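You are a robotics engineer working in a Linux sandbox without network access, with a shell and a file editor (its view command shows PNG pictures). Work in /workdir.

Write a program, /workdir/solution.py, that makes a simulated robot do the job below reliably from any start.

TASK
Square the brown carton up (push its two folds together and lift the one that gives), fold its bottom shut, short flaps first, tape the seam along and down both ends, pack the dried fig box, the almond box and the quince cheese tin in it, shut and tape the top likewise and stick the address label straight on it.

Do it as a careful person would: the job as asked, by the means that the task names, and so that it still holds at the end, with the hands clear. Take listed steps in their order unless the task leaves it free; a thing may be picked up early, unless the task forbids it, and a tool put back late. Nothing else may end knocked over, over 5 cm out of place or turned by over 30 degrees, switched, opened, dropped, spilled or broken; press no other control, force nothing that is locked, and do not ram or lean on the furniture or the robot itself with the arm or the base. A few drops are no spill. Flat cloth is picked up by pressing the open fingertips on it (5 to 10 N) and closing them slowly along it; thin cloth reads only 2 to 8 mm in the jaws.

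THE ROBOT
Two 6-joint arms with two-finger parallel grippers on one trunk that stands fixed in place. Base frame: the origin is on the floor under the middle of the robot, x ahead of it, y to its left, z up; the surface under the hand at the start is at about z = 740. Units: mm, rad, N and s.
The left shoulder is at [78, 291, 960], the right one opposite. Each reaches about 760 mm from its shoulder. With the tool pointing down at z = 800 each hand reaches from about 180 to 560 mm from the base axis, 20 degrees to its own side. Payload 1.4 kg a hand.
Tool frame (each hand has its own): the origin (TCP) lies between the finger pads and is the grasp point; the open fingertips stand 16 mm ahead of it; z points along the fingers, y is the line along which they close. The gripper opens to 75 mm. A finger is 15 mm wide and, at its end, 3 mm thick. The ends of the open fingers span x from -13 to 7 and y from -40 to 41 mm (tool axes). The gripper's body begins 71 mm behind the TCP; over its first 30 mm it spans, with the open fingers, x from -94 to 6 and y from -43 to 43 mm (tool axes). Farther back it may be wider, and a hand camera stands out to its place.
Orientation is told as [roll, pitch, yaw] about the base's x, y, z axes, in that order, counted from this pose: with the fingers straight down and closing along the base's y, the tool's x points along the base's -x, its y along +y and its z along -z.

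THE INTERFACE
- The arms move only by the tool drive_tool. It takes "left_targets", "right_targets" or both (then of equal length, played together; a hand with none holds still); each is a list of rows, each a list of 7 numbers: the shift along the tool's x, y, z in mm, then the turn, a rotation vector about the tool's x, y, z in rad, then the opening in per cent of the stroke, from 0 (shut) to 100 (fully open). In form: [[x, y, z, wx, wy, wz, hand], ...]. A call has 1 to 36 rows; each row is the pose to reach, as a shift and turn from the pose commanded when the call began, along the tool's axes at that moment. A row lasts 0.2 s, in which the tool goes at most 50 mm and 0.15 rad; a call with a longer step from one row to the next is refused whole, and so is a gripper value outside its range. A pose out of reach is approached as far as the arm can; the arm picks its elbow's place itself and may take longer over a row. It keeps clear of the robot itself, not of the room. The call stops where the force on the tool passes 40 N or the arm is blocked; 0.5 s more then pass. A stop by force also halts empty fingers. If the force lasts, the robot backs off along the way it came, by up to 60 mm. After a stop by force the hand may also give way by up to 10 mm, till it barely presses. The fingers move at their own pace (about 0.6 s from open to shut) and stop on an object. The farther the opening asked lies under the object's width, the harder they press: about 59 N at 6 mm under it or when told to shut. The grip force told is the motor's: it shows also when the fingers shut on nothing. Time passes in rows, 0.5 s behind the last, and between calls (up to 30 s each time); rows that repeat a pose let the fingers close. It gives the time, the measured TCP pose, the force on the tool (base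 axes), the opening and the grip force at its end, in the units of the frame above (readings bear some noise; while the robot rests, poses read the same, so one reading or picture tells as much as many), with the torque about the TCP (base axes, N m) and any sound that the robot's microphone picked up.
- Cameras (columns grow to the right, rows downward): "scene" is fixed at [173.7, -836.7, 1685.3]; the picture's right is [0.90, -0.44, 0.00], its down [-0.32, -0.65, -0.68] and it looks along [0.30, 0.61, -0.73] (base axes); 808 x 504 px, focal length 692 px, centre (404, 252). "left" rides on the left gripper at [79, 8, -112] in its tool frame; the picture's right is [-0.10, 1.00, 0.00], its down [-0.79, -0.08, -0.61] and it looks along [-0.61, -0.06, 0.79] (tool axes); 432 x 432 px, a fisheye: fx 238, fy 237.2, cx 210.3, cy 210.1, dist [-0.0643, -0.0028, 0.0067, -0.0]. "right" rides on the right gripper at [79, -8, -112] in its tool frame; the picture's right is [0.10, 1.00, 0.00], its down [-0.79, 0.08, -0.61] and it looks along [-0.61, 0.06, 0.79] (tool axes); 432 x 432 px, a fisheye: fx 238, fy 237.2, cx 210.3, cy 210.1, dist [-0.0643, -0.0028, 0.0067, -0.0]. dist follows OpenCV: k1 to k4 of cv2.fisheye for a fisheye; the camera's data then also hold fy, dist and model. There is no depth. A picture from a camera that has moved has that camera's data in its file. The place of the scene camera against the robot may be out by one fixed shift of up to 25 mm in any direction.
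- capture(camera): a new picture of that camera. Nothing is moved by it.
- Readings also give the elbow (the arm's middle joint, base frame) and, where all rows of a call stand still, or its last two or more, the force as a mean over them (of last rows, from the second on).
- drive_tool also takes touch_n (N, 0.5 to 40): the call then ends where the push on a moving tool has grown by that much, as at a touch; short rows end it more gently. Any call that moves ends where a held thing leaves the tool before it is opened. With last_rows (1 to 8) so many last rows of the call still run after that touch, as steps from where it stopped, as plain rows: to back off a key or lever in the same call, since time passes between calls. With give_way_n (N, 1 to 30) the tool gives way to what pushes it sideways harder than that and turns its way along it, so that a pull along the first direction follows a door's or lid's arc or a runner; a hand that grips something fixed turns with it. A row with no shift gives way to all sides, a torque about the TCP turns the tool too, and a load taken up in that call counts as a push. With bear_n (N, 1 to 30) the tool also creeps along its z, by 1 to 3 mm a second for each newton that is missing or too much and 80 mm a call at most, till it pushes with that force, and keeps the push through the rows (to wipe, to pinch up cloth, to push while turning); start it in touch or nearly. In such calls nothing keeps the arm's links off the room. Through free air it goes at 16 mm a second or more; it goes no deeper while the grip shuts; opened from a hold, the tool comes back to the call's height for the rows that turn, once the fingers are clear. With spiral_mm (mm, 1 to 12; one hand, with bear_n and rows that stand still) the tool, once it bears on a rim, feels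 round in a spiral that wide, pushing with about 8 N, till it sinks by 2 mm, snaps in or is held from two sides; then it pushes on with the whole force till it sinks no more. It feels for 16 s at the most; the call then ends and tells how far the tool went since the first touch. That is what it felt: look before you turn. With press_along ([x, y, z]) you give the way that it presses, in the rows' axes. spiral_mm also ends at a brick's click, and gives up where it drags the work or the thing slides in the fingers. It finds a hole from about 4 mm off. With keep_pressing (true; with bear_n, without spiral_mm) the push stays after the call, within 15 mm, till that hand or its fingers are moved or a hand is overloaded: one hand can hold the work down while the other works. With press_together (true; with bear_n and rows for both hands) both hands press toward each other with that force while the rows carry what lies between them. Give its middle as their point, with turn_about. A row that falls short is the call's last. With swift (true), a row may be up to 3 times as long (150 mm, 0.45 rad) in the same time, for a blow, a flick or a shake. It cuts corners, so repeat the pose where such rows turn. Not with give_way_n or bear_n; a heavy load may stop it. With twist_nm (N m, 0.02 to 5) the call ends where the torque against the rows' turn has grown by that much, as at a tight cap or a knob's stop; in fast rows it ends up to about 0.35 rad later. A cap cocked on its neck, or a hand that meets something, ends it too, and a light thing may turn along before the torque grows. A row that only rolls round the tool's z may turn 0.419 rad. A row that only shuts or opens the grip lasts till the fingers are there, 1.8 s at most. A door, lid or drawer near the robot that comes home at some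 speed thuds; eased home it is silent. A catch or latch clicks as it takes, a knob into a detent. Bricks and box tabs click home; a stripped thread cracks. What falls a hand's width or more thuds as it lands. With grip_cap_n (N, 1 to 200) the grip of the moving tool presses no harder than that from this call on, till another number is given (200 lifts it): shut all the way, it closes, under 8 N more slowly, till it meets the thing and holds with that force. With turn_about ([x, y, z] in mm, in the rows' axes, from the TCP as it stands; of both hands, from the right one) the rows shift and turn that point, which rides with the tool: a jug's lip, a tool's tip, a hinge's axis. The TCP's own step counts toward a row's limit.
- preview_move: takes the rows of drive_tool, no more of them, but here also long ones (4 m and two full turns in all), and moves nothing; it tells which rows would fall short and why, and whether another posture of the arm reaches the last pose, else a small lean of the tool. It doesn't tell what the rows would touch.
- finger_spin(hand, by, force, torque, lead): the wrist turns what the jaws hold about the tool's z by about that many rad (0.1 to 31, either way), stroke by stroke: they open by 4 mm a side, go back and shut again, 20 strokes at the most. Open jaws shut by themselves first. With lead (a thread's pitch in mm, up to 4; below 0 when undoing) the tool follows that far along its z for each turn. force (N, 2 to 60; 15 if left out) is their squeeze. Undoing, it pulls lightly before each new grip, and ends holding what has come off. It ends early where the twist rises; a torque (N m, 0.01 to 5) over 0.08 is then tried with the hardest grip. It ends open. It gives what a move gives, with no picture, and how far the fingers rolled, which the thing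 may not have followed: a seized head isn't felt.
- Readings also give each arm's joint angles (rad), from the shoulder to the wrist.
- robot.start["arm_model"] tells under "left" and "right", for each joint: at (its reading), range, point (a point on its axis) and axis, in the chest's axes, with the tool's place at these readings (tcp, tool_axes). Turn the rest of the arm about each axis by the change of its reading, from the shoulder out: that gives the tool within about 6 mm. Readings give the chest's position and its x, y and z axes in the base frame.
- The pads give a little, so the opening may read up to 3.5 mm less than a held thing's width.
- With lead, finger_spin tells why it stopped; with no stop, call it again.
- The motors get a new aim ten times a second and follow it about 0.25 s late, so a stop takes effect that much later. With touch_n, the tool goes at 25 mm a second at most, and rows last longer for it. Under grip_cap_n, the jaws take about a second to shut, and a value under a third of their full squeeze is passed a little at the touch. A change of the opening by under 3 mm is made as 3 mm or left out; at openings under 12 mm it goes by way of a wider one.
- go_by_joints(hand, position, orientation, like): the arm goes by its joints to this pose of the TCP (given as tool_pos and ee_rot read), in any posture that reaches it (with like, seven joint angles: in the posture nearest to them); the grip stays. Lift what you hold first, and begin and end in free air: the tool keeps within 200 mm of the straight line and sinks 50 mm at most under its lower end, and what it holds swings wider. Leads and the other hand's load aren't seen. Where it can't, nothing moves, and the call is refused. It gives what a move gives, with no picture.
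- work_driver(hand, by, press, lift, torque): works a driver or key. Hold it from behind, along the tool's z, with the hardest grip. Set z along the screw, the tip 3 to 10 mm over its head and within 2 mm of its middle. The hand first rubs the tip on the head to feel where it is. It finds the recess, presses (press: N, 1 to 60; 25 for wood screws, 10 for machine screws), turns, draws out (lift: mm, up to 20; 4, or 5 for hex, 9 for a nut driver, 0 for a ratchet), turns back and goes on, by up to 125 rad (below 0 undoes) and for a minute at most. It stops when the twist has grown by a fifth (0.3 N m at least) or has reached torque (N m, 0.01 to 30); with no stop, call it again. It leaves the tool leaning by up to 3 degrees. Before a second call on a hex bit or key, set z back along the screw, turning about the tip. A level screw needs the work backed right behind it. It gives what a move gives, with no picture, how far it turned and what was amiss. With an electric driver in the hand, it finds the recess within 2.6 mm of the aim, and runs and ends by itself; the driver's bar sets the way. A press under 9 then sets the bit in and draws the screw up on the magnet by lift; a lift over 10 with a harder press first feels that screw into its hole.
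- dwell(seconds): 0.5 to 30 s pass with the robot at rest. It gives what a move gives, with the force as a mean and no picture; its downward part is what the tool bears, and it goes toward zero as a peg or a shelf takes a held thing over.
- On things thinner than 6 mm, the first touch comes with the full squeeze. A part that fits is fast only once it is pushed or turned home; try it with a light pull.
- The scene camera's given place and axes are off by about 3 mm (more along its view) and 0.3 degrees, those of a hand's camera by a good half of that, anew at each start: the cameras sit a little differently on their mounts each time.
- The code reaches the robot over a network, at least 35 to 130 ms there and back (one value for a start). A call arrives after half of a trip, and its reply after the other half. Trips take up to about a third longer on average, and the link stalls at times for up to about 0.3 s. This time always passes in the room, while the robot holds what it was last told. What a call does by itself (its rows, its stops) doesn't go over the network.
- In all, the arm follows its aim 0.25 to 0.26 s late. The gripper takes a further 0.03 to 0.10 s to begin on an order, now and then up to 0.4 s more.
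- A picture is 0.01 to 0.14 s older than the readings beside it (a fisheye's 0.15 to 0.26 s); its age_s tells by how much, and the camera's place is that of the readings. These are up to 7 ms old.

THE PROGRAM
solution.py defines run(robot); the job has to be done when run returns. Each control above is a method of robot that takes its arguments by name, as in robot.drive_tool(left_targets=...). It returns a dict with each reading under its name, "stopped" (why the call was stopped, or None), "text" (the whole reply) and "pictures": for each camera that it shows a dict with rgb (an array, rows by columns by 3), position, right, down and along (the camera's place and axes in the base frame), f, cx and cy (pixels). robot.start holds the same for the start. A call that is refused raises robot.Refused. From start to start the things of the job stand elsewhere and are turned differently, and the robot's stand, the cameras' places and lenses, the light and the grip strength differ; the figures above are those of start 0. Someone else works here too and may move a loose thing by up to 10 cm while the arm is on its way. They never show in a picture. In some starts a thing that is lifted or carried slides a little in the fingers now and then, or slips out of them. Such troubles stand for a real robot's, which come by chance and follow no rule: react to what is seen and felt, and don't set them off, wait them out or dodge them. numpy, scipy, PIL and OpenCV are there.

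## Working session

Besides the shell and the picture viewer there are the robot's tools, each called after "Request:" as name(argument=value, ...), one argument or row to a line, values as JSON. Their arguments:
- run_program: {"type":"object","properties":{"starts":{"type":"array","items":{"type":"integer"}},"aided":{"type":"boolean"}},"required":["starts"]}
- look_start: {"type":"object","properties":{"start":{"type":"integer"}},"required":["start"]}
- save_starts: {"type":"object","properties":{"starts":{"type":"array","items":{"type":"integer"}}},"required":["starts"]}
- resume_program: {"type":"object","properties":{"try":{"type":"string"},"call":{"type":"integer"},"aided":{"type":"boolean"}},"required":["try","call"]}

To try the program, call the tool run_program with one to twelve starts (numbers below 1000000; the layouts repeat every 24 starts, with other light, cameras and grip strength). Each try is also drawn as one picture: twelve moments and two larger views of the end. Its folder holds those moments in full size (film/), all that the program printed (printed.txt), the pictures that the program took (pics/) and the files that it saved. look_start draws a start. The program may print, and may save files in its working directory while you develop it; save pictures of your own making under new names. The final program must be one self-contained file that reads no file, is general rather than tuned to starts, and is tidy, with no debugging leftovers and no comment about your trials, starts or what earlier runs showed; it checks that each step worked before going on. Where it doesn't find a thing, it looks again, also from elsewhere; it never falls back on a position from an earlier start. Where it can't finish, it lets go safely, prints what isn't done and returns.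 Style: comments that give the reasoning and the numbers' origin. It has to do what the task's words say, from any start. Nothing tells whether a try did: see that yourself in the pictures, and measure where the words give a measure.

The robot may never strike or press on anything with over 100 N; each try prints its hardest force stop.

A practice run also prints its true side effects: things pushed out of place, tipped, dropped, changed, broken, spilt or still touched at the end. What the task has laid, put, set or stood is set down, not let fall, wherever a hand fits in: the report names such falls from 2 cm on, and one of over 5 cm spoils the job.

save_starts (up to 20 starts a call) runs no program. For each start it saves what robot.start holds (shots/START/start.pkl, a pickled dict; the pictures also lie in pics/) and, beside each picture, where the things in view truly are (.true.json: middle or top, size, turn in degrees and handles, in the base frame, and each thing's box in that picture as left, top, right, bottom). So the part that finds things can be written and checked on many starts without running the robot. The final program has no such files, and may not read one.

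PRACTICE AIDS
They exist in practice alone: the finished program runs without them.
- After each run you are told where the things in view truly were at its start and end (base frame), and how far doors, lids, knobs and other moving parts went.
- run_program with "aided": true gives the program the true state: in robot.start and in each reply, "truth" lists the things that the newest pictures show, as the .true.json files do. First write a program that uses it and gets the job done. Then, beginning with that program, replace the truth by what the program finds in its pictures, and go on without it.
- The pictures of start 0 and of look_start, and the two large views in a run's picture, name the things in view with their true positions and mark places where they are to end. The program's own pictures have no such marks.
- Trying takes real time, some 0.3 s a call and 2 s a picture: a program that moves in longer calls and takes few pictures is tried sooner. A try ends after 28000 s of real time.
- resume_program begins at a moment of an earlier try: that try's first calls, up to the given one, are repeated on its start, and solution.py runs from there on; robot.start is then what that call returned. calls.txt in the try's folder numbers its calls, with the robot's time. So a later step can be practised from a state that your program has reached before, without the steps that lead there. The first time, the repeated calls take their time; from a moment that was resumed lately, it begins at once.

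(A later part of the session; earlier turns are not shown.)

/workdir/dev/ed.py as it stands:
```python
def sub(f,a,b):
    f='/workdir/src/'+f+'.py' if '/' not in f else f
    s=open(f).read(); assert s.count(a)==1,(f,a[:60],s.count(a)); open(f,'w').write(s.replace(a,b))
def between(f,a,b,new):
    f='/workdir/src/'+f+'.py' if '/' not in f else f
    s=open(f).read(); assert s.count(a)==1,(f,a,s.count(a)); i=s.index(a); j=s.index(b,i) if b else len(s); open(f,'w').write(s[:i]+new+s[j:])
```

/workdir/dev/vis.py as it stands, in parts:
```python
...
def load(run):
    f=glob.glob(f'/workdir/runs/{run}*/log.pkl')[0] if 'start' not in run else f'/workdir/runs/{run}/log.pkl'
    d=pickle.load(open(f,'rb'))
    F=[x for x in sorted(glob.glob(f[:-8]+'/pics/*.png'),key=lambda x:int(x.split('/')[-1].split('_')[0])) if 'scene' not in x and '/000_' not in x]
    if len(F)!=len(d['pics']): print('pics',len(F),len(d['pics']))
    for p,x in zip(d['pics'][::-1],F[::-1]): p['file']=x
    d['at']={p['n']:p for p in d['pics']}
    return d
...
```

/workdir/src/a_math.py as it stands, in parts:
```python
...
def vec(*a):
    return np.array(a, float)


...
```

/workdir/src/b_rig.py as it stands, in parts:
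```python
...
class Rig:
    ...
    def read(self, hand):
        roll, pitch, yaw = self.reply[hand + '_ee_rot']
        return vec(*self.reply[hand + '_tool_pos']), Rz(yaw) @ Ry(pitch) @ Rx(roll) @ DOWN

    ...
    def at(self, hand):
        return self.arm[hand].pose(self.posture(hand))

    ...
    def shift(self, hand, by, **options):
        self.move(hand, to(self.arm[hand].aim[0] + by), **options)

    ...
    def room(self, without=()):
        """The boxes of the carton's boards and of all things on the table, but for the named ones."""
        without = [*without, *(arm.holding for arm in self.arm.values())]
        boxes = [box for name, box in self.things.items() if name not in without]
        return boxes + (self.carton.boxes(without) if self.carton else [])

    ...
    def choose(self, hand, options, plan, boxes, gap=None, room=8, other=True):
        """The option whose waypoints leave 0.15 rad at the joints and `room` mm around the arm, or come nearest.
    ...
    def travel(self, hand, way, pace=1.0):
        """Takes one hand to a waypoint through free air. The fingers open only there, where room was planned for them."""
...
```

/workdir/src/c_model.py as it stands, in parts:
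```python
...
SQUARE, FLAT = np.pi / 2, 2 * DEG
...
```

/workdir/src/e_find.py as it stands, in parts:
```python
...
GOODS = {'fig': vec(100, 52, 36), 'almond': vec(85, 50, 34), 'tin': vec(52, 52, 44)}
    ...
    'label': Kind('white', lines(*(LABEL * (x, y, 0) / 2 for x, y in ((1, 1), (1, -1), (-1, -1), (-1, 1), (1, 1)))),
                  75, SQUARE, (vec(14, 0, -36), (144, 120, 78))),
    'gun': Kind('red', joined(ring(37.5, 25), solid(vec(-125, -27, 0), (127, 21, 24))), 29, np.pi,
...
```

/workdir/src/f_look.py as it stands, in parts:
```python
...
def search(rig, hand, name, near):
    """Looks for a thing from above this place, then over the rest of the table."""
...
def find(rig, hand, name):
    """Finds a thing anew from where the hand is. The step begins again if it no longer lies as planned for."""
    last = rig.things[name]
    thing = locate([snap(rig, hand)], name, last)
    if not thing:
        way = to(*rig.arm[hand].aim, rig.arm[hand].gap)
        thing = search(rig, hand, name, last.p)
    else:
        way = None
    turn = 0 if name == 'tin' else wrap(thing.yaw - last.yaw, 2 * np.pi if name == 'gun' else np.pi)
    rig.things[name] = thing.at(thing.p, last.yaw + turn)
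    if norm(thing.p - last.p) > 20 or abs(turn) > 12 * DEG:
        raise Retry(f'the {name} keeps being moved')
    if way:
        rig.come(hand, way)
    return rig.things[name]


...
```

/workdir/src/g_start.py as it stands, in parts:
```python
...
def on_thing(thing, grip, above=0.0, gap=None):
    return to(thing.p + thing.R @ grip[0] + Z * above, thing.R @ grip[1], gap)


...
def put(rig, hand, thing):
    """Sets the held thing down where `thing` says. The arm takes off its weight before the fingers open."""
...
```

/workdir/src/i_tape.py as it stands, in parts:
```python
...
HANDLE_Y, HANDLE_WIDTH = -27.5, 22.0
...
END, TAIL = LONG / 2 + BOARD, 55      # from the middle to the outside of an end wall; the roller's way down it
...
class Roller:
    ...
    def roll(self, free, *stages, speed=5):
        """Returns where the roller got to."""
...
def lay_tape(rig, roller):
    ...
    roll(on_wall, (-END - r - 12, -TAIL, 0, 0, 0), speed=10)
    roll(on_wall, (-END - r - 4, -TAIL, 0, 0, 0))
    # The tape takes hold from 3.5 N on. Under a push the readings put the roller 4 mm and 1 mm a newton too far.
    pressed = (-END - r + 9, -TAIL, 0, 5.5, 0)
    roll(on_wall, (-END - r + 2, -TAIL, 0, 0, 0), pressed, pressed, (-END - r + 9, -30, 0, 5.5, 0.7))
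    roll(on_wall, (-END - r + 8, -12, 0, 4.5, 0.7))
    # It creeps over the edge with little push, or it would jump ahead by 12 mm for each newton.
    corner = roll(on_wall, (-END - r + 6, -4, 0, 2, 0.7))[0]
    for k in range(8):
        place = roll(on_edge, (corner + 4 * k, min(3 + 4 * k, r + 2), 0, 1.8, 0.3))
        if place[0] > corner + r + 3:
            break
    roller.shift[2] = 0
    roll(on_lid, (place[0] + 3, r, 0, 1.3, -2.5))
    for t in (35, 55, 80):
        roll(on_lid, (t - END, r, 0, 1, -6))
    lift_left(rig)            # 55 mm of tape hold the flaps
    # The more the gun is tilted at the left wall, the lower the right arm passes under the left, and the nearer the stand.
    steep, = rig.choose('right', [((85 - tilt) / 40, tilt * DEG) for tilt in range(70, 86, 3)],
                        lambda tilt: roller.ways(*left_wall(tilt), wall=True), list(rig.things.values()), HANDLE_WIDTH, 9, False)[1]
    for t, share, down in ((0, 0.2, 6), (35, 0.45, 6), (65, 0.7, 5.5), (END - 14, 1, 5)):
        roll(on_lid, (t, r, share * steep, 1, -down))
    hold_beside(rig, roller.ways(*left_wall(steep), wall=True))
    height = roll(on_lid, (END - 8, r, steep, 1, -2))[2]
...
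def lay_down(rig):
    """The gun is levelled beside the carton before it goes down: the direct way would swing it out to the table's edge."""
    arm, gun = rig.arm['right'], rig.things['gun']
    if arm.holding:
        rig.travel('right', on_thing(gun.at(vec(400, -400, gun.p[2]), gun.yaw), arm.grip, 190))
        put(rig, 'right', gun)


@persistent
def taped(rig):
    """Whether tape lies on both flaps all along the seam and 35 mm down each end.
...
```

```bash
cd /workdir && export OMP_NUM_THREADS=1 && python3 - <<'E'
exec(open('dev/ed.py').read())
sub('i_tape',"""    roller.shift[2] = 0
""","""    roller.shift[2], roller.arm.trim = 0, np.zeros(6)       # these corrections only held for the level hand
""")
sub('i_tape',"""    for k in range(8):
        if roll(on_edge, (END - 2 + 5 * k, height - min(2 * k, 8), steep, 1, -1.5))[2] < height - 12:
            break
    for z, push in ((-8, 0.5), (-22, 1.5), (-30, 4), (-TAIL, 4.5)):
""","""    for k in range(8):
        place = roll(on_edge, (END - 2 + 5 * k, height - min(2 * k, 8), steep, 1, -1.5))
        if place[2] < height - 12 or place[0] > END + r + 9:
            break
    # It has to be well below the edge before it is pulled in, or it climbs back onto the lid.
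    roll(on_wall, (END + min(5 * k - 2, r + 1), -13, steep, 0, -0.3))
    for z, push in ((-22, 1.5), (-30, 4), (-TAIL, 4.5)):
""")
between('i_tape',"    if arm.holding:\n        rig.travel('right', on_thing(gun.at(vec(400","        put(rig, 'right', gun)","""    if arm.holding:
        options = [(np.hypot(x - 400, y + 400) / 500, on_thing(gun.at(vec(x, y, gun.p[2]), gun.yaw), arm.grip, 190))
                   for x, y in product((400, 440, 480), (-400, -450, -500))]
        share, (way,) = rig.choose('right', options, lambda way: [way], rig.room(), HANDLE_WIDTH, other=False)
        if share > 0.2:
            rig.travel('right', way)
""")
sub('e_find',"75, SQUARE, (vec(14, 0, -36)","75, 0.87, (vec(14, 0, -36)")
sub('f_look',"2 * np.pi if name == 'gun' else np.pi)","np.pi if name in GOODS else 2 * np.pi)")
E
python3 - <<'E'
import pickle,glob,json
import numpy as np
ys=[]
for f in sorted(glob.glob('/workdir/shots/*/pics/*scene*.true.json')):
    t=json.load(open(f)); t=t.get('things',t) if isinstance(t,dict) else t
    for x in t:
        if x['name']=='address label': ys.append(round(x['yaw']))
print(sorted(ys))
E
for s in 49 50 61; do dev/L 085_start$s '^ *square' 170 | head -16; echo; done
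```

```text
[-124, -115, -110, -107, -104, -104, -98, -95, -94, -92, -90, -90, -90, -90, -90, -90, -90, -85, -83, -76, -70, -61, -59, -59]
square ([460 -120] 0d) t=154 #93
 drag ([460 -120] 0d) t=154 #93
 [#97 r] c=[382 -78 745] yaw 10.4 skew 2 UP n0 l0 f0 r0 m125 s1.00 | err [-1 -1 -1] [0.3 0.2 0.3] sk0 0 0 0 0
 [#104 r] c=[455 -121 745] yaw -3.1 skew 2 UP n0 l0 f0 r0 m157 s0.89 | err [-3 -1 -1] [-0.3 0.3 0.1] sk-0 -0 0 0 0
 [#107 r] c=[454 -119 745] yaw -2.9 skew 2 UP n0 l0 f0 r0 m121 s0.91 | err [-4 0 -2] [-0.4 0.5 0.2] sk-0 -0 0 0 0
 [#111 l] c=[456 -121 746] yaw -2.8 skew 2 UP n0 l0 f0 r0 m172 s0.93 | err [-2 -2 0] [-0.2 0.4 0.3] sk0 -0 0 0 0
 [#126 r] NO FIT | true c=[489 -92 746] yaw -4.1 skew 2 UP n1 l-0 f-1 r1
 [#129 r] NO FIT | true c=[489 -92 746] yaw -4.1 skew 2 UP n1 l-0 f-1 r1
 [#132 r] c=[465 -99 748] yaw -4.0 skew 2 UP n0 l0 f0 r0 m114 s0.79 | err [-3 -10 2] [0.5 0.1 0. ] sk0 -1 0 1 -1
 !!RETRY the carton does not stay square
 [#136 l] c=[467 -89 747] yaw -4.1 skew 2 UP n0 l0 f0 r0 m175 s0.96 | err [-2 0 0] [-0.1 -0.2 -0. ] sk-0 -1 0 1 -1
 drag ([460 -120] 0d) t=282 #136
 [#140 r] c=[468 -88 745] yaw -3.7 skew 2 UP n0 l0 f0 r0 m131 s0.99 | err [0 1 -1] [0.3 0.2 0.4] sk-0 -1 0 1 -1
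 [#147 r] c=[457 -120 746] yaw 3.3 skew 2 UP n0 l0 f0 r0 m146 s0.88 | err [-3 -2 -1] [-0.4 0.3 -0.4] sk-0 -1 0 1 -1
 [#150 r] c=[456 -118 745] yaw 3.8 skew 2 UP n0 l0 f0 r0 m121 s0.90 | err [-3 0 -1] [-0.4 0.5 0.1] sk-0 -1 0 1 -1
 [#154 l] c=[459 -119 747] yaw 4.1 skew 2 UP n0 l0 f0 r0 m161 s0.85 | err [0 -1 0] [-0.2 0.4 0.4] sk0 -1 0 1 -1

square ([470 -120] 0d) t=200 #112
 drag ([470 -120] 0d) t=200 #112
 [#117 r] c=[487 -73 747] yaw 61.8 skew 2 UP n0 l0 f0 r0 m129 s0.91 | err [2 0 1] [0.1 0.4 0.3] sk0 0 0 0 0
 [#126 r] c=[445 -140 745] yaw 30.7 skew 2 UP n0 l0 f0 r0 m203 s0.91 | err [-2 -1 -2] [-0.2 0.4 -0.1] sk-0 -0 0 0 0
 drag ([470 -120] 0d) t=233 #126
 [#129 r] c=[447 -138 746] yaw 31.1 skew 2 UP n0 l0 f0 r0 m125 s0.99 | err [0 1 0] [0.3 0.1 0.2] sk-0 -0 0 0 0
 [#136 r] c=[463 -128 745] yaw 6.4 skew 2 UP n0 l0 f0 r0 m153 s0.85 | err [-3 -2 -2] [-0.2 0.3 -0.7] sk-0 -0 0 0 0
 drag ([470 -120] 0d) t=256 #136
 choose l 0.42 ([-45 -25 6] -60d 24d)
 [#139 r] c=[466 -125 746] yaw 7.3 skew 2 UP n0 l0 f0 r0 m125 s0.99 | err [0 1 -1] [0.1 0.1 0.3] sk-0 -0 0 0 0
 [#146 r] c=[463 -119 744] yaw 2.0 skew 2 UP n0 l0 f0 r0 m159 s0.88 | err [-3 -1 -2] [-0.2 0.6 -0.1] sk-0 -0 0 0 -0
 [#149 r] c=[463 -120 745] yaw 2.0 skew 2 UP n0 l0 f0 r0 m119 s0.89 | err [-3 -2 -2] [-0.4 0.5 -0.1] sk-0 -0 0 0 -0
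 [#153 l] c=[466 -122 748] yaw 2.3 skew 2 UP n0 l0 f0 r0 m174 s0.94 | err [0 -4 2] [-0.8 -0.1 0.2] sk-0 -0 0 0 -0
 [#168 r] c=[469 -114 747] yaw -1.8 skew 2 UP n0 l0 f0 r0 m72 s0.75 | err [-3 -6 0] [0.1 0.1 1.1] sk0 -0 0 0 -0
 !!RETRY the carton does not stay square
 [#172 l] c=[474 -111 747] yaw -2.9 skew 2 UP n0 l0 f0 r0 m177 s0.98 | err [2 -3 0] [-0. -0.2 0. ] sk0 -0 0 0 -0

square ([470 -180] 0d) t=159 #91
 drag ([470 -180] 0d) t=159 #91
 [#95 r] c=[443 -92 745] yaw -94.0 skew 2 UP n0 l0 f0 r0 m176 s0.92 | err [2 2 -1] [-0.2 -0.1 -0.1] sk0 0 0 0 0
 [#105 r] c=[466 -188 745] yaw -1.9 skew 2 UP n0 l0 f0 r0 m140 s0.83 | err [-3 -1 -2] [-0.1 0.2 -0. ] sk-0 -0 0 0 0
 [#108 r] c=[466 -187 745] yaw -2.1 skew 2 UP n0 l0 f0 r0 m118 s0.92 | err [-3 0 -1] [-0.2 0.2 -0.2] sk0 -0 0 0 0
 [#112 l] c=[471 -194 750] yaw -1.8 skew 2 tilt 91 UP n0 l0 f0 r0 m160 s0.88 | err [2 -6 3] [-0.9 -0.6 0.1] sk0 -0 0 0 0
 [#127 r] NO FIT | true c=[485 -179 746] yaw -8.9 skew 2 UP n0 l0 f0 r?
 [#130 r] NO FIT | true c=[485 -179 746] yaw -8.9 skew 2 UP n0 l0 f0 r?
 [#133 r] c=[472 -182 747] yaw -5.8 skew 2 UP n0 l0 f0 r0 m74 s0.57 | err [-8 -6 1] [0.1 0.3 3.1] sk0 -0 0 0 ?
 !!RETRY the carton does not stay square
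 [#137 l] c=[482 -180 748] yaw -7.8 skew 2 tilt 91 UP n0 l0 f0 r0 m147 s0.77 | err [2 -4 2] [0.1 -0.7 1.1] sk0 -0 0 0 ?
 drag ([470 -180] 0d) t=307 #137
 [#141 r] c=[481 -177 745] yaw -8.9 skew 2 UP n0 l0 f0 r0 m123 s1.00 | err [2 0 -1] [0.3 -0. -0. ] sk0 -0 0 0 ?
 [#148 r] c=[467 -184 745] yaw 3.0 skew 2 UP n0 l0 f0 r0 m141 s0.86 | err [-3 -1 -2] [-0.1 0.4 -0.3] sk-0 -0 0 0 -0
 [#151 r] c=[467 -184 745] yaw 3.0 skew 2 UP n0 l0 f0 r0 m111 s0.87 | err [-3 -1 -1] [-0.1 0.2 -0.3] sk-0 -0 0 0 -0
 [#155 l] c=[474 -189 750] yaw 3.5 skew 2 tilt 91 UP n0 l0 f0 r0 m158 s0.86 | err [3 -6 4] [-0.8 -0.6 0.2] sk-0 -0 0 0 -0
```

```bash
cd /workdir && export OMP_NUM_THREADS=1 && cat dev/calls.py; for a in "49 111 117" "49 154 160" "50 153 159" "61 112 118" "61 155 161"; do set -- $a; echo == $a; python3 dev/calls.py 085_start$1 left $2 $3; done; dev/L 085_start61 '^ *square' 170 | sed -n 16,32p
```

```text
import pickle,sys,numpy as np
run,h,a,b=sys.argv[1],sys.argv[2],int(sys.argv[3]),int(sys.argv[4]); d=pickle.load(open(f'/workdir/runs/{run}/log.pkl','rb')); P={(p['n'],p['h']):p for p in d.get('plays',[])}
for e in d['log']:
    if a<=e['n']<=b and e['name']!='capture':
        r=e['r']; p=P.get((e['n'],h)); f=lambda v:np.round(v).astype(int)
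        print(e['n'],[w for w in p['who'] if w not in('w','go','move','tries')][:1] if p else '-',f(r[h+'_tool_pos']),f(np.degrees(r[h+'_ee_rot'])),'F',f(r[h+'_wrist_force']),'w',r[h+'_grip_width'],'miss',f(p['miss']) if p else '',r.get('heard') or '')
== 49 111 117
112 ['square'] [312 -68 764] [ 35  -5 -93] F [-1  4  2] w 0.0 miss [-1  2 -2] 
113 ['settle'] [314 -69 765] [ 35  -6 -93] F [-1  3  0] w 0.0 miss [ 1  1 -1] 
114 ['square'] [333 -72 769] [ 36  -7 -92] F [-3  4  2] w 0.0 miss [ 3 -3  3] 
115 ['square'] [329 -74 764] [ 36  -7 -93] F [-1  1 15] w 0.0 miss [ 4 -4  3] 
116 - [329 -74 764] [ 36  -7 -93] F [-1  0 15] w 0.0 miss  
117 - [334 -72 775] [ 39  -7 -92] F [-4  2 19] w 0.0 miss  
== 49 154 160
155 ['square'] [310 -85 764] [ 34  -5 -86] F [-2  6  1] w 0.0 miss [0 0 0] 
156 ['settle'] [312 -89 765] [ 35  -7 -86] F [ 1 -1  1] w 0.0 miss [ 2 -5  1] 
157 ['square'] [327 -83 765] [ 35  -6 -85] F [-3  4  2] w 0.0 miss [1 0 0] 
158 ['square'] [323 -86 756] [ 34  -7 -85] F [ 0  1 14] w 0.0 miss [ 2 -1 -4] 
159 - [323 -86 756] [ 34  -7 -85] F [ 0  1 14] w 0.0 miss  
160 - [323 -85 756] [ 34  -7 -85] F [-2  2 15] w 0.0 miss  
== 50 153 159
154 ['square'] [309 -56 757] [ 40   2 -86] F [-2  4  2] w 0.0 miss [-1 -3  0] 
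155 ['settle'] [311 -58 755] [ 40   0 -86] F [-1 -4  0] w 0.0 miss [ 1 -4 -1] 
156 ['square'] [325 -50 754] [ 39   1 -85] F [-2  2  2] w 0.0 miss [ 0  3 -2] 
157 ['square'] [323 -49 752] [ 39   1 -85] F [-1  0 17] w 0.0 miss [2 5 0] 
158 - [323 -49 752] [ 39   1 -85] F [-1  0 16] w 0.0 miss  
159 - [323 -49 752] [ 40   1 -85] F [-1  0 16] w 0.0 miss  
== 61 112 118
113 ['square'] [ 322 -125  763] [ 42  -2 -90] F [-3  6  3] w 0.0 miss [-1  0  1] 
114 ['settle'] [ 325 -126  762] [ 42  -2 -90] F [-2  5  2] w 0.0 miss [ 2 -1  0] 
115 ['square'] [ 341 -122  762] [ 42  -2 -89] F [-3  9  2] w 0.0 miss [2 2 0] 
116 ['square'] [ 338 -124  758] [ 42  -2 -89] F [-1 -1 16] w 0.0 miss [4 1 1] 
117 - [ 338 -124  758] [ 42  -2 -89] F [-1  0 16] w 0.0 miss  
118 - [ 338 -124  757] [ 42  -2 -89] F [-1 -1 16] w 0.0 miss  
== 61 155 161
156 ['square'] [ 323 -131  764] [ 42  -1 -85] F [-2  6  1] w 0.0 miss [2 2 1] 
157 ['settle'] [ 324 -134  763] [ 42  -2 -84] F [-1  5  2] w 0.0 miss [ 2 -1  1] 
158 ['square'] [ 336 -132  762] [ 42  -2 -84] F [-2  6  1] w 0.0 miss [0 0 0] 
159 ['square'] [ 333 -133  758] [ 42  -2 -84] F [-2 -1 16] w 0.0 miss [2 1 1] 
160 - [ 333 -133  758] [ 42  -2 -84] F [-1 -1 15] w 0.0 miss  
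161 - [ 333 -133  758] [ 42  -2 -84] F [-1 -2 16] w 0.0 miss  
 [#155 l] c=[474 -189 750] yaw 3.5 skew 2 tilt 91 UP n0 l0 f0 r0 m158 s0.86 | err [3 -6 4] [-0.8 -0.6 0.2] sk-0 -0 0 0 -0
 [#170 r] NO FIT | true c=[485 -174 746] yaw -3.0 skew 2 UP n0 l0 f0 r?
 [#173 r] c=[475 -173 747] yaw -1.1 skew 2 UP n0 l0 f0 r0 m69 s0.53 | err [-4 -2 1] [0.2 -0.2 1.9] sk0 -0 0 0 ?
 !!RETRY the carton does not stay square
 [#177 l] c=[482 -175 748] yaw -2.1 skew 2 tilt 91 UP n0 l0 f0 r0 m162 s0.88 | err [3 -3 1] [0.2 -0.6 1. ] sk0 -0 0 0 ?
 [#180 r] c=[476 -174 745] yaw -3.1 skew 2 UP n0 l0 f0 r0 m104 s0.85 | err [-4 -3 -1] [-0.1 0.3 -0.1] sk0 -0 0 0 -0
 [#185 l] c=[481 -180 749] yaw -3.0 skew 2 tilt 91 UP n0 l0 f0 r0 m147 s0.85 | err [1 -8 2] [-0.9 -0.7 0.1] sk0 -0 0 0 -0
 [#200 r] c=[484 -101 816] yaw -4.0 skew 87 UP n0 l0 f1 r0 m189 s0.78 | err [-4 0 -3] [-0.5 -0. -0.6] sk-1 0 0 -1 -1
stand_up [452 -94] 5d t=527 #200
 [#205 l] c=[489 -104 817] yaw -2.8 skew 87 tilt 89 UP n-0 l-0 f2 r0 m72 s0.71 | err [1 -3 -2] [-0.3 0.6 0.5] sk-1 -0 -0 0 -1
 [#216 l] c=[455 -92 870] yaw 4.2 skew 85 UP n1 l-1 f-5 r4 m201 s0.73 | err [3 -4 -1] [0. 0.1 -1.4] sk1 1 -1 -1 2
== mark open call 216 t=564 cpu 25
crease right right t=564 #216
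 choose r 0.99 (14d 6d -1 0)
 [#220 r] c=[454 -92 871] yaw 5.1 skew 85 UP n1 l-1 f-4 r5 m132 s0.74 | err [2 -4 -1] [0.6 -0. -0.5] sk0 1 -1 -1 3
 [#232 r] c=[454 -87 870] yaw 5.0 skew 86 UP n-0 l2 f-7 r47 m211 s0.66 | err [-2 -1 -2] [0.2 0.4 0.4] sk-0 -0 2 -1 2
 [#237 r] c=[458 -86 871] yaw 4.4 skew 86 UP n0 l1 f-6 r46 m221 s0.81 | err [2 0 0] [0.6 -0.3 -0.1] sk0 0 1 -1 1
```

```bash
cd /workdir && export OMP_NUM_THREADS=1 && cat > dev/sq.py <<'E'
# sq.py runs... : the pin in squaring
import pickle,sys,glob,re,numpy as np
for r in sys.argv[1:]:
  for f in sorted(glob.glob(f'/workdir/runs/{r}*/log.txt')):
    L=open(f).read(); d=pickle.load(open(f[:-3]+'pkl','rb')); P=[p for p in d['plays'] if p['h']=='left' and 'square' in p['who'] and 'drag' not in p['who']]
    R={e['n']:e['r'] for e in d['log']}
    for i,p in enumerate(P):
        if 'settle' in p['who'] and 'come' not in p['who']:
            n=p['n']; m=re.findall(rf'\[#{n-2} l\].*err (\[.*?\]) (\[.*?\])',L); k=[(int(a),b) for a,b in re.findall(r'\[#(\d+) r\] (.*)',L) if int(a)>n][0]
            sk=re.search(r'skew (\d+)',k[1]).group(1)
            print(f.split('/')[-2][:3],f.split('/')[-2][9:],n,*[np.round(q['miss'],1) for q in P[i-1:i+3]],m[0][0] if m else '',m[0][1] if m else '','skew',sk, '' if int(sk)>60 else 'FAIL')
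E
ls runs | cut -c1-3 | uniq -c | tail -16 | tr '\n' ' '; python3 dev/sq.py 07 08 2>&1 | sed -E 's/ +/ /g; s/\[ /[/g' | tail -70
```

```text
      1 070       4 071       1 072       3 073       8 074       1 075       1 076       1 077       1 078       1 079      12 080      12 081       1 082       1 083       1 084      12 085 071 0 111 [-1. 1.1 -0.2] [-0.5 2.1 -1.7] [1.5 -2.1 -0.4] [3.1 -0.8 1. ] [0 -2 0] [-0.5 0. -0.1] skew 88 
071 14 151 [0.5 -0.3 2.3] [-0.6 2.5 -2.8] [0.4 -1.7 0.1] [1.6 -2.5 -0.8] [-2 -2 2] [-0.6 -0.2 -0.1] skew 88 
071 4 109 [-0.3 -0.4 -0.1] [-0.5 -0.3 -0.4] [-0.6 -0.5 -0.5] [-0.3 -1.7 0.3] [-6 -5 -1] [-0.3 -0.4 -0.2] skew 2 FAIL
071 4 137 [-1.1 1. -0.1] [1.1 1. 0.4] [0.6 -0.3 -1.4] [0.6 -2.1 -0.5] [-3 -6 0] [-0.2 0.3 -0. ] skew 87 
071 9 122 [-0.2 0.2 0.8] [-0.1 -0.5 -0.3] [0.4 -0.6 0.9] [2.1 0.5 2.3] [0 -2 0] [-0.5 -0.1 0.2] skew 89 
073 0 111 [-1.1 1.4 -1.1] [-0.9 1.7 -1.2] [0.7 -0.2 -0.7] [2.5 0.8 0.8] [0 -2 0] [-0.5 -0. -0. ] skew 88 
073 14 123 [-2.3 2.9 -0.5] [0.4 -1.3 1.1] [2.1 -0.1 1.9] [3. -1.8 1.2] [0 -2 0] [-0.5 -0.3 0.3] skew 87 
073 9 122 [-1.1 0.5 0.5] [-0.6 0.9 0.4] [0.8 -1.4 1.3] [2.5 -0.2 2.8] [-1 -1 -1] [-0.4 0.1 0. ] skew 89 
074 0 111 [2. 4. 0.9] [0.1 5.3 -3.8] [-1.2 -1.9 0.2] [0.7 -1.6 0.7] [1 0 0] [-0.5 -0. 0.1] skew 88 
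074 1 109 [-0.9 -0.3 0.5] [-0.5 -0.1 -0.6] [0.5 0.4 -1.1] [0.8 -1.4 -2.3] [-2 0 0] [-0.3 0.4 0.1] skew 88 
074 3 143 [-2. 1.5 0.9] [-0.6 -0.2 -0.3] [0. -0.9 1.9] [2.4 -0.1 3.5] [2 -5 1] [-0.5 0.4 0.3] skew 89 
074 4 109 [-0.4 0.6 0.5] [-0.9 2. -0.7] [2.2 -1.3 1.3] [3.2 -2.4 1.8] [-6 -3 0] [-0.2 -0.5 -0.6] skew 86 
074 5 145 [-1.1 0.6 1. ] [-0.4 2.1 -2.2] [2. -1.2 0.3] [2.4 -2.4 0.2] [1 -2 -2] [-0.1 -0.2 0.7] skew 87 
074 6 110 [-1.4 1.1 -1.7] [0.6 -0.8 -0.8] [2.3 -1. 1.1] [4. -0.7 0.8] [0 -2 0] [-0.5 -0.3 0.4] skew 87 
074 7 94 [0.8 3. -2.4] [0.7 2.8 -2.6] [0.5 0.8 -0.3] [2.1 0.7 1. ] [-1 0 -1] [-0.1 -0.2 0.3] skew 2 FAIL
074 7 121 [-1.7 4.9 -2.3] [-0.5 2.7 -2.5] [1.5 -3.8 2. ] [2.1 -3.5 -2.2] [-2 1 1] [-0.2 0.4 0.3] skew 89 
Traceback (most recent call last):
 File "/workdir/dev/sq.py", line 5, in <module>
 L=open(f).read(); d=pickle.load(open(f[:-3]+'pkl','rb')); P=[p for p in d['plays'] if p['h']=='left' and 'square' in p['who'] and 'drag' not in p['who']]
 ~^^^^^^^^^
KeyError: 'plays'
```

```bash
cd /workdir && export OMP_NUM_THREADS=1 && python3 dev/sq.py 080 081 085 2>&1 | sed -E 's/ +/ /g; s/\[ /[/g' | tail -70
```

```text
080 10 110 [0.6 -0.1 2. ] [1.7 -1.6 0.4] [-0.4 -0.6 0.1] [1.9 0.1 1.4] [0 -2 0] [-0.3 0.1 0.2] skew 89 
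080 11 117 [-1. 0.3 1.3] [0.3 -0.7 -1. ] [0.9 -3.3 0.7] [1.1 -4.1 -0.4] [-2 -1 2] [-0.6 0.7 0.3] skew 89 
080 12 122 [-1.8 -0.4 -0.1] [-1.9 3.4 -3.9] [0.8 -0.2 -0.8] [2.7 -0.1 0. ] [-1 -3 1] [-0.4 0. -0.4] skew 88 
080 13 143 [-1.2 -0.9 0. ] [0.9 -0.6 0.4] [2.3 -0.8 0.7] [1.8 -1.4 -0.4] [-1 -5 2] [-1. -0.2 0.3] skew 2 FAIL
080 13 163 [0.1 1.2 -0.2] [-0.4 -0.1 -0.3] [0.7 -0.5 0.1] [-2.5 1.4 -5.6] [0 -2 3] [-0.5 0.4 0.4] skew 2 FAIL
080 13 183 [-1. 1.6 -0.2] [0.6 -0.6 -0.9] [0.6 -1.1 -0.4] [0.3 -2.4 -0. ] [0 -6 2] [-0.9 0.1 0.2] skew 2 FAIL
080 13 203 [-0.7 1.5 -0.2] [-1.2 1.4 -0.6] [0.9 -1.4 0.6] [-1. -1.1 -2.5] [-4 -4 2] [-1.1 -0.6 0.5] skew 2 FAIL
Traceback (most recent call last):
 File "/workdir/dev/sq.py", line 9, in <module>
 n=p['n']; m=re.findall(rf'\[#{n-2} l\].*err (\[.*?\]) (\[.*?\])',L); k=[(int(a),b) for a,b in re.findall(r'\[#(\d+) r\] (.*)',L) if int(a)>n][0]
 ~~~~~~~~~~~~~~~~~~~~~~~~~~~~~~~~~~~~~~~~~~~~~~~~~~~~~~~~~~~~~~~~~~~~~~^^^
IndexError: list index out of range
```

```bash
cd /workdir && export OMP_NUM_THREADS=1 && sed -i "s/k=\[(int(a),b) for a,b in re.findall(r'\\\\\[#(\\\\d+) r\\\\\] (.\*)',L) if int(a)>n\]\[0\]/k=([(int(a),b) for a,b in re.findall(r'\\\\[#(\\\\d+) r\\\\] (.*)',L) if int(a)>n]+[(0,'skew 0')])[0]/" dev/sq.py && python3 dev/sq.py 080 081 085 2>&1 | sed -E 's/ +/ /g; s/\[ /[/g' | tail -n +8
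```

```text
080 13 223 [0.1 0.3 1.3] [0. -0.4 -0.4] [0.8 0.3 -0.4] [-3.2 1.5 -6.4] [1 -2 4] [-0.5 0.4 0.5] skew 0 FAIL
080 15 123 [-0. 3.5 -2.9] [1.2 -0.4 -0.5] [-0.1 -2.3 0.9] [2.5 0.1 3. ] [3 -1 0] [-0.1 -0.6 -0.2] skew 87 
080 16 137 [0.3 3.5 0.7] [2.5 0.9 1.2] [0.6 -2.2 2.6] [1.8 -2.9 -0. ] [1 -1 1] [-0.3 -0.1 0.3] skew 87 
080 17 122 [1. 3.9 -0.1] [1.2 3.5 -1.1] [-0.1 -0. 0.5] [1.4 0.4 1. ] [3 -2 1] [-0.2 -0.2 0.3] skew 87 
080 18 125 [-0.6 -0.1 0.7] [-0.3 -0.1 -1.3] [0.3 -0.1 -1.2] [1.4 -0.3 0.4] [-5 -1 1] [-0.6 -0.7 0.3] skew 87 
080 19 109 [1.2 3.6 -0.8] [0.2 1.6 -2. ] [0.4 -2.4 0.4] [1.5 -2.8 -0.3] [1 -1 0] [-0.2 -0.1 -0.4] skew 88 
080 2 153 [-0.8 3. -0.4] [-0.8 4.1 -1.9] [0.1 -0.2 0.2] [2. 1.4 1.6] [-1 -3 2] [-0.8 -0. 0.1] skew 87 
080 20 120 [3.1 2.7 -0.9] [3.7 -2.3 1.4] [-0.1 -2.5 0.6] [0.9 -3.2 0.4] [1 -1 0] [-0.3 0. 0.3] skew 89 
080 8 126 [-1.9 -0.2 -2. ] [0.3 0.1 -1.2] [2.5 -2.9 1.6] [4.3 -4.5 0.6] [1 -2 0] [-0.4 -0.2 0.7] skew 88 
081 25 108 [1.1 0. -0.2] [0.6 1.3 -1.4] [-0.4 -1.7 0.4] [-0.5 -3.6 -0.8] [-2 -2 0] [-0.5 0. -0.1] skew 86 
081 26 190 [0.5 1.4 2.1] [1.7 -1.4 -1.1] [-1.2 0.2 -2. ] [0.8 2.8 -0.4] [1 -5 2] [-0.3 0.3 -0.1] skew 2 FAIL
081 26 236 [1.5 1. 1. ] [2.3 -1.9 1. ] [-2.8 -0.4 -0.5] [-0. 1.8 2.1] [0 -4 1] [-0.6 0.1 0.2] skew 20 FAIL
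081 26 274 [-1.3 -1.5 0. ] [1.5 -3.7 1.4] [1.1 0.1 1.7] [3.5 1.9 4.1] [1 -3 1] [-1.2 -0.7 0.4] skew 89 
081 27 139 [2. -8.5 6.7] [1.5 -4.7 2.2] [1.6 2.8 0.4] [3. 3. 2.1] [0 -4 1] [-0.7 0.3 0.4] skew 88 
081 28 109 [0.6 6.3 -0.7] [1.5 0.4 0. ] [0.1 -6. 1.5] [1.2 -6.9 1.4] [-1 -4 0] [-0.2 0.6 -0. ] skew 86 
081 30 110 [-2.6 3.6 -1.2] [-2. 2.8 -2.3] [1. -2.6 1. ] [2.2 -2.9 -0.9] [0 -3 1] [-0.4 -0.3 0.3] skew 87 
081 34 110 [1.7 -0.5 -0.7] [-0.1 0.2 -1.3] [0.4 0.3 0.3] [2.1 0.8 0.7] [-5 -1 1] [-0. -0.6 0.2] skew 87 
081 35 109 [0.8 2.2 -1. ] [2. 0.9 0.3] [1.3 -2. 2.2] [3.2 -2.3 2.4] [0 -2 0] [-0.6 -0. 0.4] skew 88 
081 36 138 [1.9 -1.9 2.3] [2. 0.1 -2.3] [0.1 -1.9 -0.6] [2.1 -1.7 -0.3] [0 -2 1] [-0.4 0.1 -0.3] skew 88 
081 37 122 [-2.1 -2.6 -1.1] [0.1 -1.5 -0.5] [2.3 1.2 1.4] [4.2 1.8 1.9] [0 -2 4] [-0.3 0. 0.6] skew 88 
081 45 107 [0.3 2.7 -1.1] [1.1 -0.1 0.3] [-1.2 0.6 1.1] [1.6 2.4 3.1] [4 -6 -2] [-0.1 0.5 0.1] skew 88 
081 46 122 [-0.8 3.3 -0.5] [-1.1 4.4 -3.7] [0.8 -1.4 -0.2] [2.3 -1. 0.3] [0 -2 1] [-0.5 -0. 0.1] skew 89 
081 47 115 [-3. 2.6 -2.1] [-1.1 0.7 -1. ] [1.6 -2.2 0.8] [2.5 -4.6 -1.1] [0 -1 1] [-0.5 0.4 1.3] skew 88 
085 48 111 [1.6 2. -0.6] [2.9 -2.3 -0.1] [-1.8 -0.2 -0.2] [0.3 1.1 1.6] [1 -1 0] [-0.6 -0. 0.1] skew 88 
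085 49 113 [-1. 1.6 -1.8] [0.8 0.5 -0.5] [3. -3.2 3.1] [3.9 -4.5 2.9] [-2 -2 0] [-0.2 0.4 0.3] skew 2 FAIL
085 49 156 [0. -0.2 0.3] [2. -4.6 0.6] [1.3 0.3 0.3] [2. -1. -3.7] [0 -1 0] [-0.2 0.4 0.4] skew 88 
085 50 155 [-0.6 -2.8 0.3] [1.3 -4.1 -1.4] [0.1 2.8 -2.1] [2.5 4.6 0.3] [0 -4 2] [-0.8 -0.1 0.2] skew 2 FAIL
085 50 182 [-1.1 1.2 0.7] [-0.1 -0.3 -1. ] [1. -0.1 -0.9] [3. 0.7 0.7] [-2 -2 3] [-0.7 0.2 0.1] skew 89 
085 52 120 [-0. -1.7 0.8] [2.1 -2.1 0.9] [1.7 1.5 -0.8] [2.3 -1. -1.3] [-2 -4 0] [-0.3 0.2 -0.2] skew 89 
085 53 144 [-1. 8.5 -4.3] [0.1 3.2 -1.7] [-0.7 -2. -0.2] [-0.4 -4.1 -1. ] [0 -1 -2] [0. -0. 0.4] skew 88 
085 55 94 [0.2 0.1 -1.6] [1.9 0.4 -1.1] [0.4 -1. 0.3] [1.8 -0.1 0.5] [-1 -1 0] [-0.3 -0. 0.2] skew 88 
085 56 110 [-1.3 0.5 -0.1] [0.6 -0.4 -0. ] [1.4 -2. 1.6] [3.7 -2.1 -1. ] [1 -2 0] [-0.3 -0.4 0.8] skew 88 
085 57 130 [1.1 -6.3 3.4] [0.7 -0.4 0.9] [-0.8 2.6 -0.7] [0.2 3.7 -0. ] [-1 -3 0] [-0.3 -0.3 0.3] skew 87 
085 61 114 [-1.3 -0.3 1. ] [1.8 -1.4 0.3] [2.4 1.9 -0.1] [3.9 1.2 1.2] [2 -6 3] [-0.9 -0.6 0.1] skew 2 FAIL
085 61 157 [2. 2. 1.] [2.4 -1.3 0.5] [0.4 0. -0.1] [2.4 0.5 1.1] [3 -6 4] [-0.8 -0.6 0.2] skew 2 FAIL
085 61 187 [0.4 1.4 0.2] [0.4 1.3 0.3] [-0.4 -2.9 3.8] [1.7 -2.2 4. ] [1 -8 2] [-0.9 -0.7 0.1] skew 87 
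085 62 126 [-0.2 -2.6 0.6] [0. 0.7 -1.1] [2.8 -0.5 0.2] [3.2 -1.7 -0.6] [0 -1 1] [-0.4 -0.4 0.5] skew 88 
085 63 123 [-0.2 -2.4 1.3] [0.2 -1. 0.4] [-1. 2. -1.2] [1.6 4.7 1.4] [2 -1 1] [-0. -0.5 -0.2] skew 88 
085 64 151 [0.2 -2.1 0.7] [2.5 -2.4 0.6] [-0.3 2. 0.7] [2.3 3.4 1.8] [1 -3 0] [-0.3 -0.1 0.1] skew 88 
```

```bash
cd /workdir && export OMP_NUM_THREADS=1 && for a in "61 116 121" "61 159 164" "61 189 194" "50 157 162" "50 184 189" "48 113 118"; do set -- $a; echo == $a; python3 dev/calls.py 085_start$1 right $2 $3 | sed -E 's/ +/ /g' | paste - <(python3 dev/calls.py 085_start$1 left $2 $3 | sed -E 's/ +/ /g' | cut -d' ' -f3- | cut -c1-60); done; sed -n 1,60p dev/z3.py
```

```text
== 61 116 121
116 - [ 344 -373 772] [33 1 -2] F [ 0 -1 0] w 24.7 miss 	[ 338 -124 758] [ 42 -2 -89] F [-1 -1 16] w 0.0 miss [4 1 1]
117 ['square'] [ 343 -339 763] [36 1 -3] F [ 0 -1 -2] w 24.7 miss [-6 16 3] 	[ 338 -124 758] [ 42 -2 -89] F [-1 0 16] w 0.0 miss 
118 ['square'] [ 352 -322 844] [35 0 -2] F [ 2 -2 -1] w 24.7 miss [1 7 0] 	[ 338 -124 757] [ 42 -2 -89] F [-1 -1 16] w 0.0 miss 
119 - [ 363 -138 882] [31 13 -4] F [-4 0 0] w 24.7 miss 	[ 338 -124 757] [ 43 -2 -89] F [-1 0 15] w 0.0 miss 
120 ['square'] [ 362 -112 858] [31 13 -4] F [0 0 2] w 24.7 miss [-2 0 1] 	[ 338 -124 757] [ 43 -2 -89] F [-1 -1 16] w 0.0 miss 
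121 - [ 361 -111 857] [31 13 -4] F [0 0 1] w 24.7 miss 	[ 338 -124 757] [ 43 -2 -89] F [ 0 0 16] w 0.0 miss 
== 61 159 164
159 - [ 364 -381 774] [33 0 4] F [-2 0 1] w 25.2 miss 	[ 333 -133 758] [ 42 -2 -84] F [-2 -1 16] w 0.0 miss [2 1 1]
160 ['square'] [ 360 -346 764] [36 1 3] F [ 3 -2 -2] w 25.2 miss [-6 15 4] 	[ 333 -133 758] [ 42 -2 -84] F [-1 -1 15] w 0.0 miss 
161 ['square'] [ 363 -327 843] [35 0 3] F [ 4 -3 -1] w 25.2 miss [-1 8 0] 	[ 333 -133 758] [ 42 -2 -84] F [-1 -2 16] w 0.0 miss 
162 - [ 362 -145 880] [31 12 2] F [-8 -1 0] w 25.2 miss 	[ 333 -133 758] [ 42 -2 -84] F [-1 -2 16] w 0.0 miss 
163 ['square'] [ 359 -119 860] [31 12 2] F [ 1 -1 2] w 25.2 miss [ 0 -1 3] 	[ 333 -133 758] [ 42 -2 -84] F [-2 -1 16] w 0.0 miss 
164 - [ 357 -119 858] [31 13 2] F [ 0 -1 1] w 25.2 miss 	[ 333 -133 758] [ 42 -2 -84] F [-2 0 16] w 0.0 miss 
== 61 189 194
189 - [ 350 -362 772] [33 1 -3] F [0 1 2] w 25.0 miss 	[ 347 -111 759] [ 42 -2 -91] F [-2 2 16] w 0.0 miss [ 2 -2 4
190 ['square'] [ 352 -340 761] [33 1 -3] F [ 1 -6 -1] w 25.2 miss [-3 -1 0] 	[ 347 -111 759] [ 42 -2 -91] F [-3 4 16] w 0.0 miss 
191 ['square'] [ 357 -318 838] [32 0 -3] F [ 0 -4 -3] w 25.2 miss [-2 -5 -6] 	[ 347 -110 759] [ 42 -2 -91] F [-1 3 18] w 0.0 miss 
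192 - [ 374 -125 885] [32 13 -4] F [-4 -3 3] w 25.2 miss 	[ 347 -110 759] [ 42 -2 -91] F [-2 2 16] w 0.0 miss 
193 ['square'] [373 -97 862] [32 14 -5] F [-1 -2 2] w 25.0 miss [-2 0 5] 	[ 347 -110 759] [ 42 -2 -91] F [-2 3 17] w 0.0 miss 
194 - [373 -96 861] [32 14 -5] F [-2 0 2] w 25.0 miss 	[ 347 -110 759] [ 43 -2 -91] F [-2 1 18] w 0.0 miss 
== 50 157 162
157 - [ 347 -310 778] [35 3 2] F [0 1 2] w 24.4 miss 	[323 -49 752] [ 39 1 -85] F [-1 0 17] w 0.0 miss [2 5 0] 
158 ['square'] [ 344 -279 770] [38 4 2] F [ 2 -2 -2] w 24.4 miss [-3 11 4] 	[323 -49 752] [ 39 1 -85] F [-1 0 16] w 0.0 miss 
159 ['square'] [ 346 -258 847] [37 3 2] F [-1 -1 -2] w 24.4 miss [ 0 6 -1] 	[323 -49 752] [ 40 1 -85] F [-1 0 16] w 0.0 miss 
160 - [345 -81 884] [32 17 1] F [-7 -2 0] w 24.4 miss 	[323 -49 752] [ 40 1 -85] F [-1 0 16] w 0.0 miss 
161 ['square'] [344 -54 861] [31 17 1] F [-2 -1 0] w 24.4 miss [0 1 1] 	[323 -49 752] [ 40 1 -85] F [-1 0 17] w 0.0 miss 
162 - [344 -54 861] [31 17 1] F [-2 -1 1] w 24.4 miss 	[323 -49 752] [ 40 1 -85] F [-1 1 16] w 0.0 miss 
== 50 184 189
184 - [ 335 -288 777] [35 3 -3] F [-1 0 0] w 24.8 miss 	[333 -29 753] [ 39 1 -91] F [-1 2 17] w 0.0 miss [3 1 1] 
185 ['square'] [ 336 -271 764] [34 3 -3] F [ 2 -7 -1] w 25.2 miss [-1 -3 -1] 	[333 -29 753] [ 39 1 -91] F [ 0 1 16] w 0.0 miss 
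186 ['square'] [ 338 -249 840] [33 3 -3] F [-2 -3 -4] w 25.0 miss [-1 -6 -6] 	[333 -29 753] [ 39 1 -91] F [-1 2 15] w 0.0 miss 
187 - [355 -63 888] [32 17 -4] F [-4 -3 2] w 24.8 miss 	[333 -29 753] [ 39 1 -91] F [-1 1 16] w 0.0 miss 
188 ['square'] [355 -35 864] [31 17 -5] F [-3 -2 2] w 24.8 miss [-1 1 5] 	[333 -29 753] [ 39 1 -91] F [-1 0 16] w 0.0 miss 
189 - [355 -34 863] [30 17 -5] F [-2 -2 3] w 24.8 miss 	[333 -29 753] [ 39 1 -91] F [-1 2 16] w 0.0 miss 
== 48 113 118
113 - [ 352 -304 777] [37 -1 0] F [-1 1 2] w 25.1 miss 	[334 -47 751] [ 38 1 -90] F [ 0 0 16] w 0.0 miss [0 1 2] 
114 ['square'] [ 354 -288 765] [37 -1 -1] F [ 0 -8 0] w 25.5 miss [-1 -4 0] 	[334 -47 751] [ 38 1 -90] F [ 0 1 15] w 0.0 miss 
115 ['square'] [ 356 -264 843] [35 -1 0] F [ 4 -5 -3] w 25.4 miss [ 1 -7 -4] 	[334 -46 751] [ 38 1 -90] F [-1 1 16] w 0.0 miss 
116 - [360 -72 891] [35 14 0] F [-4 -4 1] w 25.2 miss 	[334 -46 751] [ 38 1 -90] F [ 0 1 16] w 0.0 miss 
117 ['square'] [359 -44 869] [35 14 0] F [-2 -3 2] w 25.1 miss [2 0 6] 	[334 -46 751] [ 38 1 -90] F [-1 1 16] w 0.0 miss 
118 - [359 -44 868] [35 14 0] F [-2 -2 1] w 25.2 miss 	[335 -46 751] [ 39 1 -90] F [ 0 1 17] w 0.0 miss 
NAMES_=['survey','open','bfold','btape','over','fig','almond','packed','tfold','ttape','label']
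def stages(g,last):
    more=getattr(g,'more',None) or dict(stage='survey' if g.carton else None)
    if more.get('homes'): g.homes={k:Thing(k,*v) for k,v in more['homes'].items()}
    todo=list(zip(NAMES_,STEPS))+[('done',('',return_gun))]; names=[n for n,_ in todo]
    for n,(_,f,*a) in todo[names.index(more['stage'])+1 if more['stage'] else 0:names.index(last)+1]:
        globals()[f.__name__ if f.__name__!='w' else ''](g,*a); keep(g,n,dict(stage=n,homes={k:(t.p,t.yaw) for k,t in g.homes.items()}))
    if last=='done': clear_hands(g)
def real(g):
    N=globals(); at=N['attempt']; K=N['Rig']; cnt=iter(NAMES_+['done','x','y','z'])
    def w(g,f,*a):
        r=at(g,N[f.__name__],*a)
        if r: keep(g,n:=next(cnt),dict(stage=n,homes={k:(t.p,t.yaw) for k,t in g.homes.items()}))
        return r
    N['attempt']=w; K.__new__=lambda *a:g; K.__init__=lambda *a:None; REAL(g.robot)
```

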